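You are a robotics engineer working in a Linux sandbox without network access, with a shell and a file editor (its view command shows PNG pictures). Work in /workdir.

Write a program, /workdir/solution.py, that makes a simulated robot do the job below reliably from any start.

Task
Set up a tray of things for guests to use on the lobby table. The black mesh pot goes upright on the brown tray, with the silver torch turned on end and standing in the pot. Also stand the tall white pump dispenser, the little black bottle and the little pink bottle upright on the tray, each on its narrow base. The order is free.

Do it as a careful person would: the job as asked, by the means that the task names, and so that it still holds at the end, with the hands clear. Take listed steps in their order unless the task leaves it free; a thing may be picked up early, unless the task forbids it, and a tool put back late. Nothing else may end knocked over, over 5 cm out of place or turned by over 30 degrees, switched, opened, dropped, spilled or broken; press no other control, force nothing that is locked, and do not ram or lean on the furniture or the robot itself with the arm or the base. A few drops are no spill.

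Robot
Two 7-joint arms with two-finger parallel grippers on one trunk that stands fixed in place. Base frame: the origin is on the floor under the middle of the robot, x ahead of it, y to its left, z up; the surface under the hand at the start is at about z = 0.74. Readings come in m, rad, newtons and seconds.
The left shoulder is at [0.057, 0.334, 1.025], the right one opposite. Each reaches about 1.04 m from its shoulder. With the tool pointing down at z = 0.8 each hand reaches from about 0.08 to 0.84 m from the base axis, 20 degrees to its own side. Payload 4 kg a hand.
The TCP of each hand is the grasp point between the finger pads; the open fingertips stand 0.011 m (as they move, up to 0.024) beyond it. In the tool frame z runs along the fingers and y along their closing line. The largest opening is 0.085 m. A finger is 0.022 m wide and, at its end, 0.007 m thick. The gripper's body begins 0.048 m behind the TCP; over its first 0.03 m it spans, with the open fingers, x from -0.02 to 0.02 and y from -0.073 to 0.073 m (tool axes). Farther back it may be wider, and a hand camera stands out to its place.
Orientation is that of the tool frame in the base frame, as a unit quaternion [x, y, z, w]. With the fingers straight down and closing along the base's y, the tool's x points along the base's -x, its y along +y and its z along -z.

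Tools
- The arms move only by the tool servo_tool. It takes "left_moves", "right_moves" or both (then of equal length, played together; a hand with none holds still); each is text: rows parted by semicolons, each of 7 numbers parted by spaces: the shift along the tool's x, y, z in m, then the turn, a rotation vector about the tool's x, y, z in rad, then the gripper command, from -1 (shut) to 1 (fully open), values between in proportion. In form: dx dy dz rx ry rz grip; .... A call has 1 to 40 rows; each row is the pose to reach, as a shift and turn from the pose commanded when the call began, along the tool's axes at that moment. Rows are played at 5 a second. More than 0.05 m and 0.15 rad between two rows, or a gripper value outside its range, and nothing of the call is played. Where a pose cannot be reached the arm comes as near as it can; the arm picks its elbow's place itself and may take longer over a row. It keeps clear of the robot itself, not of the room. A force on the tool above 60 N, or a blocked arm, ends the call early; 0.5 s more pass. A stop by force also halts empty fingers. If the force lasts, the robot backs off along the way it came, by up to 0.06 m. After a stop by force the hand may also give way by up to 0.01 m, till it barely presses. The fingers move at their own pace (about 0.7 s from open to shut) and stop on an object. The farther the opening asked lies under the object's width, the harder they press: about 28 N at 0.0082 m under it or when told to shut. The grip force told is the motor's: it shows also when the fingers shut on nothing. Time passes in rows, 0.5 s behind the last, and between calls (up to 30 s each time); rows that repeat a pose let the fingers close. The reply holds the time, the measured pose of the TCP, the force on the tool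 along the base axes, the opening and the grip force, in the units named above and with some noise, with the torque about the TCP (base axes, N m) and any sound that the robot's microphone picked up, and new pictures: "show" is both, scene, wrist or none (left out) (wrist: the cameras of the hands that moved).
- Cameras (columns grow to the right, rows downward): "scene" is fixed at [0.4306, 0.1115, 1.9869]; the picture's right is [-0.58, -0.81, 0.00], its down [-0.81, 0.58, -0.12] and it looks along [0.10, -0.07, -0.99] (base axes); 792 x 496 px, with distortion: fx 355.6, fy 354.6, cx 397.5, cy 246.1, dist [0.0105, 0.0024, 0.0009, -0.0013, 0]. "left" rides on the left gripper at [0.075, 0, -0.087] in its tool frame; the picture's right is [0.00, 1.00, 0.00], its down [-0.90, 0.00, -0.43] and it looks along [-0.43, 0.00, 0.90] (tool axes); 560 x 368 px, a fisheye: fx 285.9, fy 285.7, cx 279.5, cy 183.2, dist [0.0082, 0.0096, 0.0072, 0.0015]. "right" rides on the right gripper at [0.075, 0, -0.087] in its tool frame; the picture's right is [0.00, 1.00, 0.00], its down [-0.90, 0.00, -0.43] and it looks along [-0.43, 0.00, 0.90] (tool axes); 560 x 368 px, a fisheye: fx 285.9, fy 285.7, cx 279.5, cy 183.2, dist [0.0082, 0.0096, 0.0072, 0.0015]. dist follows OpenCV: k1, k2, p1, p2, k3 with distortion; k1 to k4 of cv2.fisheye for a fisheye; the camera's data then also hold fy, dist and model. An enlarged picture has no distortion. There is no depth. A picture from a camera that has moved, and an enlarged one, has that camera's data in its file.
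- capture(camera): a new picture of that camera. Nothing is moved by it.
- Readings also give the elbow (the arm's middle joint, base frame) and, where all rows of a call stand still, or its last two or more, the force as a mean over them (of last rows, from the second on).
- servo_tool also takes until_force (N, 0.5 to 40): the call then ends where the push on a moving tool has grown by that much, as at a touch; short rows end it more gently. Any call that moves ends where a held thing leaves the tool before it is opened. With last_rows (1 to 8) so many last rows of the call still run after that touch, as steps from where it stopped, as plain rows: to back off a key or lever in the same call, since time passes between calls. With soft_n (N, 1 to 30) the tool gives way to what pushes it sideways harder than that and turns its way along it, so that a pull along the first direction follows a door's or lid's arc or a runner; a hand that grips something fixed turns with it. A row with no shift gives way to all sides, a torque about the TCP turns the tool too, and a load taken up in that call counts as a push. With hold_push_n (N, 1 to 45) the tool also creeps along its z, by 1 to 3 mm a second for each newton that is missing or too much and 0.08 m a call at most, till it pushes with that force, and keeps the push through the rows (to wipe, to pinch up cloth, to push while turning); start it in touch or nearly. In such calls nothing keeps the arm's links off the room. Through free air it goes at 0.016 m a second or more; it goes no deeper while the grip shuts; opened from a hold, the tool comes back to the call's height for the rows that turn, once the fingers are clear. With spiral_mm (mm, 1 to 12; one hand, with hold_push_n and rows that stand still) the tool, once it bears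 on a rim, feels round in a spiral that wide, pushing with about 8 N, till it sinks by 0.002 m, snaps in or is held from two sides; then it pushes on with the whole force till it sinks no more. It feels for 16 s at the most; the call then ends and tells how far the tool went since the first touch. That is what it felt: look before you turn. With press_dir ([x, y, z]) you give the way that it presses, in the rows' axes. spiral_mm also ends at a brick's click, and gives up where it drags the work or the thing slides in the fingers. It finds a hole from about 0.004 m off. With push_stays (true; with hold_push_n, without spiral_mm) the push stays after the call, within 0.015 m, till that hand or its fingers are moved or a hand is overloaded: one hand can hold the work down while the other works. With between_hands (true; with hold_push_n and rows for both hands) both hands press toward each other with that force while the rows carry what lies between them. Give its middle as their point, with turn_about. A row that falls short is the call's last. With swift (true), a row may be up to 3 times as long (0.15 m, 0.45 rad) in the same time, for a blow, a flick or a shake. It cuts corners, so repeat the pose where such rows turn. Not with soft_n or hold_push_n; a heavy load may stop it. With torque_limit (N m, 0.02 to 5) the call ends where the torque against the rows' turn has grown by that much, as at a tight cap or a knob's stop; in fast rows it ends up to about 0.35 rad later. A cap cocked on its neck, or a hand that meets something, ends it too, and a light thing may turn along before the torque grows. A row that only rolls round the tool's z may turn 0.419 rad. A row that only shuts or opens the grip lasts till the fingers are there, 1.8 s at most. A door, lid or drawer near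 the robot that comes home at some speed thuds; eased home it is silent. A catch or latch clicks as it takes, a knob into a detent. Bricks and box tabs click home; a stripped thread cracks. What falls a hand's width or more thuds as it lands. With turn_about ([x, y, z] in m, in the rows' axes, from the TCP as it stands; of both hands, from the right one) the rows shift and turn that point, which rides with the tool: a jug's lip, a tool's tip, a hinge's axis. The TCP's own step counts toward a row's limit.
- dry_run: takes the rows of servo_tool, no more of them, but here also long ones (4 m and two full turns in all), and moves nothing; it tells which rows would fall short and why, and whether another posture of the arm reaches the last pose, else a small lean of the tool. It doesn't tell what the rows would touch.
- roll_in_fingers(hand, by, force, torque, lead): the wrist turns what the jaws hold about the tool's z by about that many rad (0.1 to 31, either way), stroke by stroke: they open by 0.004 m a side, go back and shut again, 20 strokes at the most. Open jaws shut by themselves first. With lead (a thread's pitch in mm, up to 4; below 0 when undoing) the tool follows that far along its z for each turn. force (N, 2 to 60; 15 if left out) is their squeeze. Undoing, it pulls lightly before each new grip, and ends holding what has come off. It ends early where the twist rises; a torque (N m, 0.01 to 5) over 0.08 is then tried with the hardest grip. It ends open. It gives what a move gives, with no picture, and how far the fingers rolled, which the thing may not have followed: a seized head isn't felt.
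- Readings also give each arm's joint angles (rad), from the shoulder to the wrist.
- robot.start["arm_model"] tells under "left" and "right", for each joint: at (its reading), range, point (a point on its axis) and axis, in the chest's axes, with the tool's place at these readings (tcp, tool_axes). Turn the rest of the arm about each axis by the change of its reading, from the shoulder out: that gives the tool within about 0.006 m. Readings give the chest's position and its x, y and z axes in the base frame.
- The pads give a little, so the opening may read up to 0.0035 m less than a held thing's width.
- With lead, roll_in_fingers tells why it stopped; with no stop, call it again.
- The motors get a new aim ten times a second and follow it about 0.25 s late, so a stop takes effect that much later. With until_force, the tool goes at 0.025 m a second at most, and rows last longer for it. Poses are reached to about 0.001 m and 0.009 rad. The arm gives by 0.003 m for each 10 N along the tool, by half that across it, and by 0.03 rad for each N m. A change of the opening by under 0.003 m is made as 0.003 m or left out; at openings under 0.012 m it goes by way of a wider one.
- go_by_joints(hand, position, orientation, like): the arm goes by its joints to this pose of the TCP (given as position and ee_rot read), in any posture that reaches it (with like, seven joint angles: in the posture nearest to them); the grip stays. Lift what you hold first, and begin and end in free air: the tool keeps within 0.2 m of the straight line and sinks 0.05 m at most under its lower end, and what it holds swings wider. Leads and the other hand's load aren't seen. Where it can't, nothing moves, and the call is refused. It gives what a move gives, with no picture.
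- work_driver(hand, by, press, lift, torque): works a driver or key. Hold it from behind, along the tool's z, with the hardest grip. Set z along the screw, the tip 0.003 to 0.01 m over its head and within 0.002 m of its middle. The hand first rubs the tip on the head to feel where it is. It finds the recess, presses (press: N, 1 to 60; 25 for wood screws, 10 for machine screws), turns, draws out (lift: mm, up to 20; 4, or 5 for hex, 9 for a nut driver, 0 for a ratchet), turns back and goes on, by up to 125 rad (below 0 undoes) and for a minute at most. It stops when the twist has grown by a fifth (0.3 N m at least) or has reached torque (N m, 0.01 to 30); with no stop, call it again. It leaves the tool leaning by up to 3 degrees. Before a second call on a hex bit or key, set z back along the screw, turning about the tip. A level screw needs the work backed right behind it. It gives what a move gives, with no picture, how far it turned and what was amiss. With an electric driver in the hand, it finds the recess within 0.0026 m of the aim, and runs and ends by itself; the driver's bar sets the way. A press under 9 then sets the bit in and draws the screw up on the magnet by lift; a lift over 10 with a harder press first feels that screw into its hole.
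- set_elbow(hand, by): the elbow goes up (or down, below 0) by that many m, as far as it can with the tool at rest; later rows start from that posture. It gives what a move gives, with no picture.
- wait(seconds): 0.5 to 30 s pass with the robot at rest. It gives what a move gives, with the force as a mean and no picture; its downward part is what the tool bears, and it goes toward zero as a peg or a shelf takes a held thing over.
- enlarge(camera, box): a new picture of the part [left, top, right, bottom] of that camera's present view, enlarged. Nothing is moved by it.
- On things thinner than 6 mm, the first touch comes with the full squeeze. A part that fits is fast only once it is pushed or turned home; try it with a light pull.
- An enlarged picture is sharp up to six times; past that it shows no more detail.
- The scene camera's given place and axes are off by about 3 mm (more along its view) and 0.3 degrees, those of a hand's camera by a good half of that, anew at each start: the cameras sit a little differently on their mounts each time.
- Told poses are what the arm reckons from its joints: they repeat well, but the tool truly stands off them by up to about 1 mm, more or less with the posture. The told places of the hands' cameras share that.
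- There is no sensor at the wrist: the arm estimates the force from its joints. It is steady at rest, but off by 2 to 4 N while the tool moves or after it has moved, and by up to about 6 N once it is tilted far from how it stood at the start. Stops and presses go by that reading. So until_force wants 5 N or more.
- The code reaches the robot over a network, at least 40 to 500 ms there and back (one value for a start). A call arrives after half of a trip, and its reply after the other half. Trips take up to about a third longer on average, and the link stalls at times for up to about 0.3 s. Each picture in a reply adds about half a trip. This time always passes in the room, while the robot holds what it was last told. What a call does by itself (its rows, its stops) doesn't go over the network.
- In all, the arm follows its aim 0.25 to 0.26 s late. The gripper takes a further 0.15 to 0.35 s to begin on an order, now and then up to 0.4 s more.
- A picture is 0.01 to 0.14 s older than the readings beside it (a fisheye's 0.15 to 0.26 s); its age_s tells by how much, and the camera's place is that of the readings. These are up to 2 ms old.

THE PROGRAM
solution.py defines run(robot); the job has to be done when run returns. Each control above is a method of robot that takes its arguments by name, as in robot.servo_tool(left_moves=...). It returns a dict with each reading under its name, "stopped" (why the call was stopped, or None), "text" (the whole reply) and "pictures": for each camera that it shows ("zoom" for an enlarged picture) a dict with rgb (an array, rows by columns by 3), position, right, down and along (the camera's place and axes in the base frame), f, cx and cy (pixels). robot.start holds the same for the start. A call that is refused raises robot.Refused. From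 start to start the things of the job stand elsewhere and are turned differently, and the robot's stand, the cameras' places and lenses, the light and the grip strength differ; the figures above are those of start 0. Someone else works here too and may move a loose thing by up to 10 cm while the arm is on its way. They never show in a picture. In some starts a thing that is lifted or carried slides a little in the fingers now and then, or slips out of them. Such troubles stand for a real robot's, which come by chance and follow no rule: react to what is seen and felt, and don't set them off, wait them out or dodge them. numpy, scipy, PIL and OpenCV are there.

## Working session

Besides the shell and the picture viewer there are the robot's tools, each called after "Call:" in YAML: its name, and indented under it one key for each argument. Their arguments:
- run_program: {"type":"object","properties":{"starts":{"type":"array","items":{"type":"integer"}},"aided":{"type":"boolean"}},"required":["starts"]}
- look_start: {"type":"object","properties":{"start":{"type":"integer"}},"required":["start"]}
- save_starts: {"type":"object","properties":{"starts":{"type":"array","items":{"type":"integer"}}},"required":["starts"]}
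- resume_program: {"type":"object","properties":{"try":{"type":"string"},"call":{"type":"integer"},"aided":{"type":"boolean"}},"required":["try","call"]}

Start 0 reads:
clock: 0.0
left_position: [0.3158, 0.5651, 1.0634]
left_ee_rot: [0.0, 1.0, -0.001, 0.0]
left_ft_force: [0.0, 0.0, 0.0]
left_wrist_torque: [0.0, 0.0, 0.0]
left_opening: 0.0851
left_gripper_force: 0.0
left_joint angles: [-0.586, 0.094, 0.18, 1.705, -0.017, 1.346, -2.372]
left_elbow: [0.0909, 0.3569, 1.444]
right_position: [0.4743, -0.2656, 1.0711]
right_ee_rot: [0.0, 1.0, 0.0, 0.001]
right_ft_force: [0.0, 0.0, 0.0]
right_wrist_torque: [0.0, 0.0, 0.0]
right_opening: 0.0851
right_gripper_force: 0.0
right_joint angles: [-0.635, 0.604, -1.398, 1.443, 0.593, 1.576, 2.421]
right_elbow: [0.242, -0.4772, 1.3751]
chest position: [0.0, 0.0, 1.0249]
chest axes: [[1.0, -0.0002, 0.0], [0.0002, 1.0, 0.0], [0.0, 0.0, 1.0]]
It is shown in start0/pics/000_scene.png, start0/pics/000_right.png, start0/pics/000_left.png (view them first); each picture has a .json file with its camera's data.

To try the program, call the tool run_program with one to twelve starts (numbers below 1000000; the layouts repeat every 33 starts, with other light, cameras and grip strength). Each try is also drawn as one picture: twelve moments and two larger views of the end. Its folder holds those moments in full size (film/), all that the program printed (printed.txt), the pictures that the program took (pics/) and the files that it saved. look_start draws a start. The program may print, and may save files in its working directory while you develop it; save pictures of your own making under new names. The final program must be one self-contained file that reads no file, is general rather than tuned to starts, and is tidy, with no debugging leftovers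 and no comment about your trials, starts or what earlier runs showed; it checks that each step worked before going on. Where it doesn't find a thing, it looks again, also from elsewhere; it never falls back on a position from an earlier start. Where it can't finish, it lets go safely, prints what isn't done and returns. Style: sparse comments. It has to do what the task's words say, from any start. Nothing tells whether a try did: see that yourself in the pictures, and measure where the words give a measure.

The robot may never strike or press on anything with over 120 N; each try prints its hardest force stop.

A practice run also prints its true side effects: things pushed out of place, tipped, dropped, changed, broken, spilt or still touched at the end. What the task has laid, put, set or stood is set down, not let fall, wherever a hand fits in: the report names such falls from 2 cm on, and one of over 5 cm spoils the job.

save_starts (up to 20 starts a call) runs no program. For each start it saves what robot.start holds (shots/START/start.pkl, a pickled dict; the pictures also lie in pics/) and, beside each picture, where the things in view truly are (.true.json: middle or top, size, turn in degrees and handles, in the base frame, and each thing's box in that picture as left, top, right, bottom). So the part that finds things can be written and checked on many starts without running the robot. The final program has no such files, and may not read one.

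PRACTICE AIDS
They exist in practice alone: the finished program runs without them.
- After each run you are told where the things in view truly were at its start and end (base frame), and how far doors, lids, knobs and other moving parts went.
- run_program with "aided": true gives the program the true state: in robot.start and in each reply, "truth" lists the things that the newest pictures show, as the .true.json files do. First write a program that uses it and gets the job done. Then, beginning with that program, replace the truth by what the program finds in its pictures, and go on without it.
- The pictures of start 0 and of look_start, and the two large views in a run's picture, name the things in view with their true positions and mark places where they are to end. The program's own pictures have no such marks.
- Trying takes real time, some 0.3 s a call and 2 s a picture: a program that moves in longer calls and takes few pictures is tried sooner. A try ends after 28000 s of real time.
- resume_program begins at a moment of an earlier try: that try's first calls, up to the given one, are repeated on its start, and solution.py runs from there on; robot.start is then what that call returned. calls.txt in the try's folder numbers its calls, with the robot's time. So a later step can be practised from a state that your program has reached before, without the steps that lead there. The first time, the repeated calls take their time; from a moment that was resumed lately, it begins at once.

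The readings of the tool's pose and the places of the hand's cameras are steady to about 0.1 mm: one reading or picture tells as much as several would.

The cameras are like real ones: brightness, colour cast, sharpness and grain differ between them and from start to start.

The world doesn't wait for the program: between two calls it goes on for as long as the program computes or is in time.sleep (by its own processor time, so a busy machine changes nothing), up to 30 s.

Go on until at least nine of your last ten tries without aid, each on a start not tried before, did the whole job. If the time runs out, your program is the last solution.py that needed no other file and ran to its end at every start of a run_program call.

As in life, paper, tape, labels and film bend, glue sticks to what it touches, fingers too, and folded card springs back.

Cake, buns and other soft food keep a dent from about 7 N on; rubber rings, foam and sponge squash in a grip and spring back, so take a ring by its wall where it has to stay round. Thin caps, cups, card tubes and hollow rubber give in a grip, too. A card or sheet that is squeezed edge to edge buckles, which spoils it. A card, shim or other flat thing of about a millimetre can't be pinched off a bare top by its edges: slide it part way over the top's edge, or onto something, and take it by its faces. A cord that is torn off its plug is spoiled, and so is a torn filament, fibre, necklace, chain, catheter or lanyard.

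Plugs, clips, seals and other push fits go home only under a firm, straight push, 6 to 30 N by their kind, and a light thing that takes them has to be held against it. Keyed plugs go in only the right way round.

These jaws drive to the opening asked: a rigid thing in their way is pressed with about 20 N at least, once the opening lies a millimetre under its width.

```bash
cd /workdir; ls -laR . | head -50; nproc; free -g; python3 -c "import sys,numpy,scipy,cv2,PIL;print(sys.version,numpy.__version__,scipy.__version__,cv2.__version__,PIL.__version__)"; pip list 2>/dev/null
```

```text
.:
total 16
drwxr-xr-x  4 agent agent 4096 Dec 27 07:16 .
drwxr-xr-x 22 root  root  4096 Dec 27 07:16 ..
drwxr-xr-x  2 agent agent 4096 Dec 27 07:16 pics
drwxr-xr-x  3 agent agent 4096 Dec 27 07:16 start0

./pics:
total 8
drwxr-xr-x 2 agent agent 4096 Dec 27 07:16 .
drwxr-xr-x 4 agent agent 4096 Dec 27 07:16 ..

./start0:
total 12
drwxr-xr-x 3 agent agent 4096 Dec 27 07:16 .
drwxr-xr-x 4 agent agent 4096 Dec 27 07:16 ..
drwxr-xr-x 2 agent agent 4096 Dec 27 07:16 pics

./start0/pics:
total 1268
drwxr-xr-x 2 agent agent   4096 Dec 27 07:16 .
drwxr-xr-x 3 agent agent   4096 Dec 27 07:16 ..
-rw-r--r-- 1 agent agent    272 Jan  1  1970 000_left.json
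-rw-r--r-- 1 agent agent 298014 Jan  1  1970 000_left.png
-rw-r--r-- 1 agent agent    269 Jan  1  1970 000_right.json
-rw-r--r-- 1 agent agent 327629 Jan  1  1970 000_right.png
-rw-r--r-- 1 agent agent    275 Jan  1  1970 000_scene.json
-rw-r--r-- 1 agent agent 649431 Jan  1  1970 000_scene.png
2
               total        used        free      shared  buff/cache   available
Mem:               3           0           3           0           0           3
Swap:              0           0           0
3.13.15 (main, Aug  5 2026, 12:25:43) [GCC 15.3.0] 2.3.5 1.16.1 4.12.0 12.3.0
```

View /workdir/start0/pics/000_scene.png

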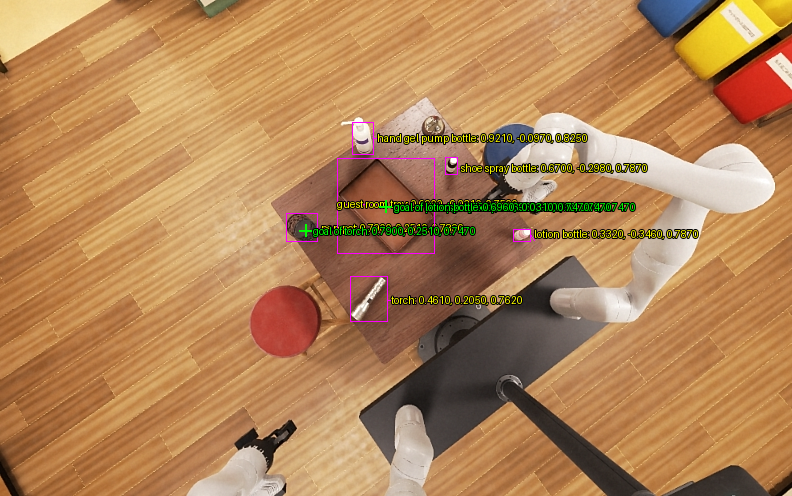

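View /workdir/start0/pics/000_right.png

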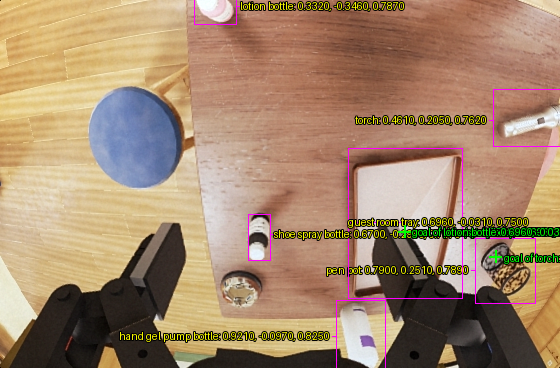

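View /workdir/start0/pics/000_left.png

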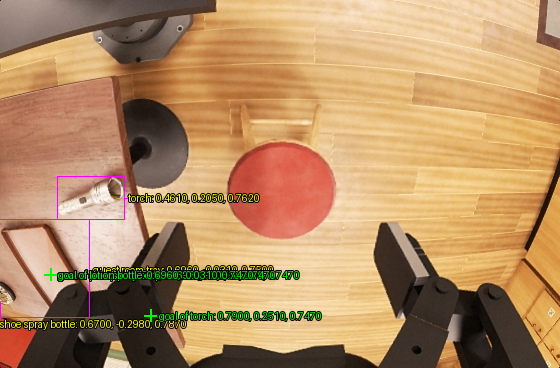

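Call:
save_starts:
  starts: [0,1,2,3,4,5,6,7,8,9,10,11,12,13,14,15,16,17,18,19]

```text
shots/0: start.pkl, pics/000_scene.true.json, pics/000_right.true.json, pics/000_left.true.json
shots/1: start.pkl, pics/000_scene.true.json, pics/000_right.true.json, pics/000_left.true.json
shots/2: start.pkl, pics/000_scene.true.json, pics/000_right.true.json, pics/000_left.true.json
shots/3: start.pkl, pics/000_scene.true.json, pics/000_right.true.json, pics/000_left.true.json
shots/4: start.pkl, pics/000_scene.true.json, pics/000_right.true.json, pics/000_left.true.json
shots/5: start.pkl, pics/000_scene.true.json, pics/000_right.true.json, pics/000_left.true.json
shots/6: start.pkl, pics/000_scene.true.json, pics/000_right.true.json, pics/000_left.true.json
shots/7: start.pkl, pics/000_scene.true.json, pics/000_right.true.json, pics/000_left.true.json
shots/8: start.pkl, pics/000_scene.true.json, pics/000_right.true.json, pics/000_left.true.json
shots/9: start.pkl, pics/000_scene.true.json, pics/000_right.true.json, pics/000_left.true.json
shots/10: start.pkl, pics/000_scene.true.json, pics/000_right.true.json, pics/000_left.true.json
shots/11: start.pkl, pics/000_scene.true.json, pics/000_right.true.json, pics/000_left.true.json
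shots/12: start.pkl, pics/000_scene.true.json, pics/000_right.true.json, pics/000_left.true.json
shots/13: start.pkl, pics/000_scene.true.json, pics/000_right.true.json, pics/000_left.true.json
shots/14: start.pkl, pics/000_scene.true.json, pics/000_right.true.json, pics/000_left.true.json
shots/15: start.pkl, pics/000_scene.true.json, pics/000_right.true.json, pics/000_left.true.json
shots/16: start.pkl, pics/000_scene.true.json, pics/000_right.true.json, pics/000_left.true.json
shots/17: start.pkl, pics/000_scene.true.json, pics/000_right.true.json, pics/000_left.true.json
shots/18: start.pkl, pics/000_scene.true.json, pics/000_right.true.json, pics/000_left.true.json
shots/19: start.pkl, pics/000_scene.true.json, pics/000_right.true.json, pics/000_left.true.json
```

```bash
cd /workdir; cat start0/pics/*.json; ls -R shots | head -40; python3 -c "
import importlib
for m in ['torch','sklearn','skimage','matplotlib','numba','mujoco','trimesh']:
    try: importlib.import_module(m); print(m,'ok')
    except Exception as e: print(m,'no')
"; which gcc g++ cc
```

```text
{"position": [0.2407, 0.5645, 1.1511], "right": [-0.0001, 1.0, -0.0009], "down": [0.9025, 0.0005, 0.4306], "along": [0.4306, -0.0008, -0.9025], "f": 285.9, "cx": 279.5, "cy": 183.2, "fy": 285.7, "dist": [0.0082, 0.0096, 0.0072, 0.0015], "model": "fisheye", "age_s": 0.183}{"position": [0.3986, -0.2651, 1.1572], "right": [-0.0005, 1.0, 0.0004], "down": [0.9024, 0.0003, 0.431], "along": [0.431, 0.0006, -0.9024], "f": 285.9, "cx": 279.5, "cy": 183.2, "fy": 285.7, "dist": [0.0082, 0.0096, 0.0072, 0.0015], "model": "fisheye", "age_s": 0.226}{"position": [0.4306, 0.1115, 1.9869], "right": [-0.5835, -0.8121, 0.0], "down": [-0.8058, 0.579, -0.1244], "along": [0.101, -0.0726, -0.9922], "f": 355.6, "cx": 397.5, "cy":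 246.1, "fy": 354.6, "dist": [0.0105, 0.0024, 0.0009, -0.0013, 0], "model": "radial", "age_s": 0.119}shots:
0
1
10
11
12
13
14
15
16
17
18
19
2
3
4
5
6
7
8
9

shots/0:
pics
start.pkl

shots/0/pics:
000_left.json
000_left.png
000_left.true.json
000_right.json
000_right.png
000_right.true.json
000_scene.json
000_scene.png
000_scene.true.json

shots/1:
pics
start.pkl
torch no
sklearn no
skimage no
matplotlib no
numba no
mujoco ok
trimesh nowhich: no gcc in (/usr/local/sbin:/usr/local/bin:/usr/sbin:/usr/bin:/sbin:/bin)
which: no g++ in (/usr/local/sbin:/usr/local/bin:/usr/sbin:/usr/bin:/sbin:/bin)
which: no cc in (/usr/local/sbin:/usr/local/bin:/usr/sbin:/usr/bin:/sbin:/bin)
```

Call:
save_starts:
  starts: [20,21,22,23,24,25,26,27,28,29,30,31,32,33,34,35,36,37,38,39]

```text
shots/20: start.pkl, pics/000_scene.true.json, pics/000_right.true.json, pics/000_left.true.json
shots/21: start.pkl, pics/000_scene.true.json, pics/000_right.true.json, pics/000_left.true.json
shots/22: start.pkl, pics/000_scene.true.json, pics/000_right.true.json, pics/000_left.true.json
shots/23: start.pkl, pics/000_scene.true.json, pics/000_right.true.json, pics/000_left.true.json
shots/24: start.pkl, pics/000_scene.true.json, pics/000_right.true.json, pics/000_left.true.json
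shots/25: start.pkl, pics/000_scene.true.json, pics/000_right.true.json, pics/000_left.true.json
shots/26: start.pkl, pics/000_scene.true.json, pics/000_right.true.json, pics/000_left.true.json
shots/27: start.pkl, pics/000_scene.true.json, pics/000_right.true.json, pics/000_left.true.json
shots/28: start.pkl, pics/000_scene.true.json, pics/000_right.true.json, pics/000_left.true.json
shots/29: start.pkl, pics/000_scene.true.json, pics/000_right.true.json, pics/000_left.true.json
shots/30: start.pkl, pics/000_scene.true.json, pics/000_right.true.json, pics/000_left.true.json
shots/31: start.pkl, pics/000_scene.true.json, pics/000_right.true.json, pics/000_left.true.json
shots/32: start.pkl, pics/000_scene.true.json, pics/000_right.true.json, pics/000_left.true.json
shots/33: start.pkl, pics/000_scene.true.json, pics/000_right.true.json, pics/000_left.true.json
shots/34: start.pkl, pics/000_scene.true.json, pics/000_right.true.json, pics/000_left.true.json
shots/35: start.pkl, pics/000_scene.true.json, pics/000_right.true.json, pics/000_left.true.json
shots/36: start.pkl, pics/000_scene.true.json, pics/000_right.true.json, pics/000_left.true.json
shots/37: start.pkl, pics/000_scene.true.json, pics/000_right.true.json, pics/000_left.true.json
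shots/38: start.pkl, pics/000_scene.true.json, pics/000_right.true.json, pics/000_left.true.json
shots/39: start.pkl, pics/000_scene.true.json, pics/000_right.true.json, pics/000_left.true.json
```

```bash
cd /workdir; cat shots/0/pics/000_scene.true.json; echo; python3 -c "
import pickle,pprint
d=pickle.load(open('shots/0/start.pkl','rb'))
def sh(d,ind=0):
    for k,v in d.items():
        if isinstance(v,dict): print(' '*ind+k); sh(v,ind+2)
        elif hasattr(v,'shape'): print(' '*ind+k,v.shape,v.dtype)
        else: print(' '*ind+str(k),v)
sh(d)
"
```

```text
{"time_s": 0.0, "things": [{"name": "pen pot", "centre": [0.79, 0.251, 0.789], "size": [0.08, 0.08, 0.098], "yaw": 112.0, "tilt": 0, "foot_top_z": [0.74, 0.838], "box": [286, 213, 317, 241]}, {"name": "guest room tray", "centre": [0.696, -0.031, 0.75], "size": [0.3, 0.2, 0.02], "yaw": -172.0, "tilt": 0, "foot_top_z": [0.74, 0.76], "box": [337, 158, 434, 253]}, {"name": "torch", "centre": [0.461, 0.205, 0.762], "size": [0.167, 0.044, 0.044], "yaw": 107.0, "tilt": 0, "foot_top_z": [0.74, 0.784], "handles": [[0.469, 0.183, 0.758]], "box": [350, 276, 387, 321]}, {"name": "hand gel pump bottle", "centre": [0.921, -0.097, 0.825], "size": [0.058, 0.058, 0.171], "yaw": 148.0, "tilt": 0, "foot_top_z": [0.74, 0.911], "box": [352, 122, 373, 154]}, {"name": "shoe spray bottle", "centre": [0.67, -0.298, 0.787], "size": [0.032, 0.032, 0.095], "yaw": -76.0, "tilt": 0, "foot_top_z": [0.74, 0.835], "box": [445, 157, 457, 174]}, {"name": "lotion bottle", "centre": [0.332, -0.346, 0.787], "size": [0.032, 0.032, 0.095], "yaw": 160.0, "tilt": 0, "foot_top_z": [0.74, 0.835], "box": [513, 229, 530, 241]}]}
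stopped None
text clock: 0.0
left_position: [0.3158, 0.5651, 1.0634]
left_ee_rot: [0.0, 1.0, -0.001, 0.0]
left_ft_force: [0.0, 0.0, 0.0]
left_wrist_torque: [0.0, 0.0, 0.0]
left_opening: 0.0851
left_gripper_force: 0.0
left_joint angles: [-0.586, 0.094, 0.18, 1.705, -0.017, 1.346, -2.372]
left_elbow: [0.0909, 0.3569, 1.444]
right_position: [0.4743, -0.2656, 1.0711]
right_ee_rot: [0.0, 1.0, 0.0, 0.001]
right_ft_force: [0.0, 0.0, 0.0]
right_wrist_torque: [0.0, 0.0, 0.0]
right_opening: 0.0851
right_gripper_force: 0.0
right_joint angles: [-0.635, 0.604, -1.398, 1.443, 0.593, 1.576, 2.421]
right_elbow: [0.242, -0.4772, 1.3751]
chest position: [0.0, 0.0, 1.0249]
chest axes: [[1.0, -0.0002, 0.0], [0.0002, 1.0, 0.0], [0.0, 0.0, 1.0]]
clock 0.0
left_position [0.3158, 0.5651, 1.0634]
left_ee_rot [0.0, 1.0, -0.001, 0.0]
left_ft_force [0.0, 0.0, 0.0]
left_wrist_torque [0.0, 0.0, 0.0]
left_opening 0.0851
left_gripper_force 0.0
left_joint angles [-0.586, 0.094, 0.18, 1.705, -0.017, 1.346, -2.372]
left_elbow [0.0909, 0.3569, 1.444]
right_position [0.4743, -0.2656, 1.0711]
right_ee_rot [0.0, 1.0, 0.0, 0.001]
right_ft_force [0.0, 0.0, 0.0]
right_wrist_torque [0.0, 0.0, 0.0]
right_opening 0.0851
right_gripper_force 0.0
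right_joint angles [-0.635, 0.604, -1.398, 1.443, 0.593, 1.576, 2.421]
right_elbow [0.242, -0.4772, 1.3751]
chest position [0.0, 0.0, 1.0249]
chest axes [[1.0, -0.0002, 0.0], [0.0002, 1.0, 0.0], [0.0, 0.0, 1.0]]
pictures
  scene
    position (3,) float64
    right (3,) float64
    down (3,) float64
    along (3,) float64
    f 355.6
    cx 397.5
    cy 246.1
    fy 354.6
    dist (5,) float64
    model radial
    age_s 0.119
    rgb (496, 792, 3) uint8
  right
    position (3,) float64
    right (3,) float64
    down (3,) float64
    along (3,) float64
    f 285.9
    cx 279.5
    cy 183.2
    fy 285.7
    dist (4,) float64
    model fisheye
    age_s 0.226
    rgb (368, 560, 3) uint8
  left
    position (3,) float64
    right (3,) float64
    down (3,) float64
    along (3,) float64
    f 285.9
    cx 279.5
    cy 183.2
    fy 285.7
    dist (4,) float64
    model fisheye
    age_s 0.183
    rgb (368, 560, 3) uint8
arm_model
  left
    at [-0.58643, 0.0939, 0.18012, 1.70431, -0.01815, 1.3453, -2.37138]
    range [[-3.05433, 3.05433], [-2.19911, 2.19911], [-3.05433, 3.05433], [0.03491, 2.53073], [-3.05433, 3.05433], [-2.04204, 2.04204], [-3.05433, 3.05433]]
    point [[0.06, 0.33, -0.1284], [0.057, 0.3345, 0.0], [0.0699, 0.3507, 0.2095], [0.0908, 0.357, 0.4188], [0.2411, 0.4938, 0.372], [0.3153, 0.5655, 0.3483], [0.3155, 0.5652, 0.1808]]
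    axis [[0.0, 0.0, -1.0], [-0.5534, 0.8329, 0.0], [0.0781, 0.0519, 0.9956], [-0.6931, 0.7207, 0.0168], [0.6998, 0.6783, -0.224], [-0.6961, 0.718, -0.0009], [0.0004, -0.0009, -1.0]]
    slides [False, False, False, False, False, False, False]
    tcp [0.3156, 0.5651, 0.0388]
    tool_axes [[-1.0, 0.0002, -0.0004], [0.0002, 1.0, -0.0009], [0.0004, -0.0009, -1.0]]
  right
    at [-0.63582, 0.60371, -1.39801, 1.44426, 0.59376, 1.57673, 2.42042]
    range [[-3.05433, 3.05433], [-2.19911, 2.19911], [-3.05433, 3.05433], [0.03491, 2.53073], [-3.05433, 3.05433], [-2.04204, 2.04204], [-3.05433, 3.05433]]
    point [[0.06, -0.33, -0.1284], [0.0568, -0.3343, 0.0], [0.1491, -0.4104, 0.1732], [0.2417, -0.4774, 0.35], [0.3947, -0.3358, 0.355], [0.4741, -0.2657, 0.3558], [0.4742, -0.2655, 0.1883]]
    axis [[0.0, 0.0, 1.0], [0.5939, 0.8046, 0.0], [-0.4567, 0.3371, -0.8232], [-0.5504, 0.6199, 0.5592], [-0.7509, -0.6603, -0.0072], [-0.6604, 0.751, -0.0003], [-0.0011, -0.0005, 1.0]]
    slides [False, False, False, False, False, False, False]
    tcp [0.4744, -0.2654, 0.0463]
    tool_axes [[-1.0, -0.0001, -0.0011], [-0.0001, 1.0, 0.0005], [0.0011, 0.0005, -1.0]]
```

```bash
cd /workdir; mkdir -p dev v; python3 -c "
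import pickle,json,numpy as np,cv2
for s in range(40):
    d=pickle.load(open(f'shots/{s}/start.pkl','rb'))
    t=json.load(open(f'shots/{s}/pics/000_scene.true.json'))['things']
    p=d['pictures']['scene']
    print(s,'cam',np.round(p['position'],2),p['rgb'].shape,p['f'],'L',d['left_position'],'R',d['right_position'],'chest',d['chest position'], d['pictures']['left']['f'],d['pictures']['left']['rgb'].shape)
    for x in t: print('    ',x['name'],x['centre'],x['size'],x['yaw'],x['tilt'],x['foot_top_z'],x.get('handles',''))
" > dev/truth.txt; head -130 dev/truth.txt
```

```text
0 cam [0.43 0.11 1.99] (496, 792, 3) 355.6 L [0.3158, 0.5651, 1.0634] R [0.4743, -0.2656, 1.0711] chest [0.0, 0.0, 1.0249] 285.9 (368, 560, 3)
     pen pot [0.79, 0.251, 0.789] [0.08, 0.08, 0.098] 112.0 0 [0.74, 0.838] 
     guest room tray [0.696, -0.031, 0.75] [0.3, 0.2, 0.02] -172.0 0 [0.74, 0.76] 
     torch [0.461, 0.205, 0.762] [0.167, 0.044, 0.044] 107.0 0 [0.74, 0.784] [[0.469, 0.183, 0.758]]
     hand gel pump bottle [0.921, -0.097, 0.825] [0.058, 0.058, 0.171] 148.0 0 [0.74, 0.911] 
     shoe spray bottle [0.67, -0.298, 0.787] [0.032, 0.032, 0.095] -76.0 0 [0.74, 0.835] 
     lotion bottle [0.332, -0.346, 0.787] [0.032, 0.032, 0.095] 160.0 0 [0.74, 0.835] 
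1 cam [0.07 0.05 2.16] (496, 792, 3) 632.8 L [0.3951, 0.2352, 1.129] R [0.4436, -0.12, 1.1152] chest [0.0001, -0.0002, 1.0249] 285.9 (368, 560, 3)
     pen pot [0.563, 0.237, 0.789] [0.08, 0.08, 0.098] -111.0 0 [0.74, 0.838] 
     guest room tray [0.574, 0.002, 0.75] [0.3, 0.2, 0.02] 86.0 0 [0.74, 0.76] 
     torch [0.328, 0.075, 0.762] [0.167, 0.044, 0.044] 116.0 0 [0.74, 0.784] [[0.339, 0.054, 0.758]]
     hand gel pump bottle [0.838, 0.182, 0.825] [0.058, 0.058, 0.171] 0.0 0 [0.74, 0.911] 
     shoe spray bottle [0.397, -0.196, 0.787] [0.032, 0.032, 0.095] 43.0 0 [0.74, 0.835] 
     lotion bottle [0.295, -0.193, 0.787] [0.032, 0.032, 0.095] 178.0 0 [0.74, 0.835] 
2 cam [ 0.85 -0.36  2.07] (496, 792, 3) 654.7 L [0.4249, 0.1752, 1.102] R [0.4311, -0.1595, 1.1184] chest [0.0, -0.0, 1.0248] 285.9 (368, 560, 3)
     pen pot [0.554, 0.253, 0.789] [0.08, 0.08, 0.098] -56.0 0 [0.74, 0.838] 
     guest room tray [0.585, -0.024, 0.75] [0.3, 0.2, 0.02] -88.0 0 [0.74, 0.76] 
     torch [0.38, 0.197, 0.762] [0.167, 0.044, 0.044] 70.0 0 [0.74, 0.784] [[0.373, 0.175, 0.758]]
     hand gel pump bottle [0.811, -0.026, 0.825] [0.058, 0.058, 0.171] 31.0 0 [0.74, 0.911] 
     shoe spray bottle [0.5, -0.339, 0.787] [0.032, 0.032, 0.095] -111.0 0 [0.74, 0.835] 
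     lotion bottle [0.426, -0.2, 0.787] [0.032, 0.032, 0.095] 100.0 0 [0.74, 0.835] Traceback (most recent call last):
  File "<string>", line 8, in <module>
    for x in t: print('    ',x['name'],x['centre'],x['size'],x['yaw'],x['tilt'],x['foot_top_z'],x.get('handles',''))
                                                   ~^^^^^^^^
KeyError: 'size'
```

```bash
cd /workdir; python3 -c "
import pickle,json,numpy as np,cv2
for k in range(0,36,6):
    ims=[]
    for s in range(k,k+6):
        d=pickle.load(open(f'shots/{s}/start.pkl','rb'))
        im=d['pictures']['scene']['rgb'][:,:,::-1].copy()
        im=cv2.resize(im,(792,496))
        cv2.putText(im,str(s),(10,30),0,1,(0,255,0),2)
        ims.append(im)
    cv2.imwrite(f'v/m{k}.png',np.vstack([np.hstack(ims[i:i+2]) for i in (0,2,4)]))
"
```

```text
(no output)
```

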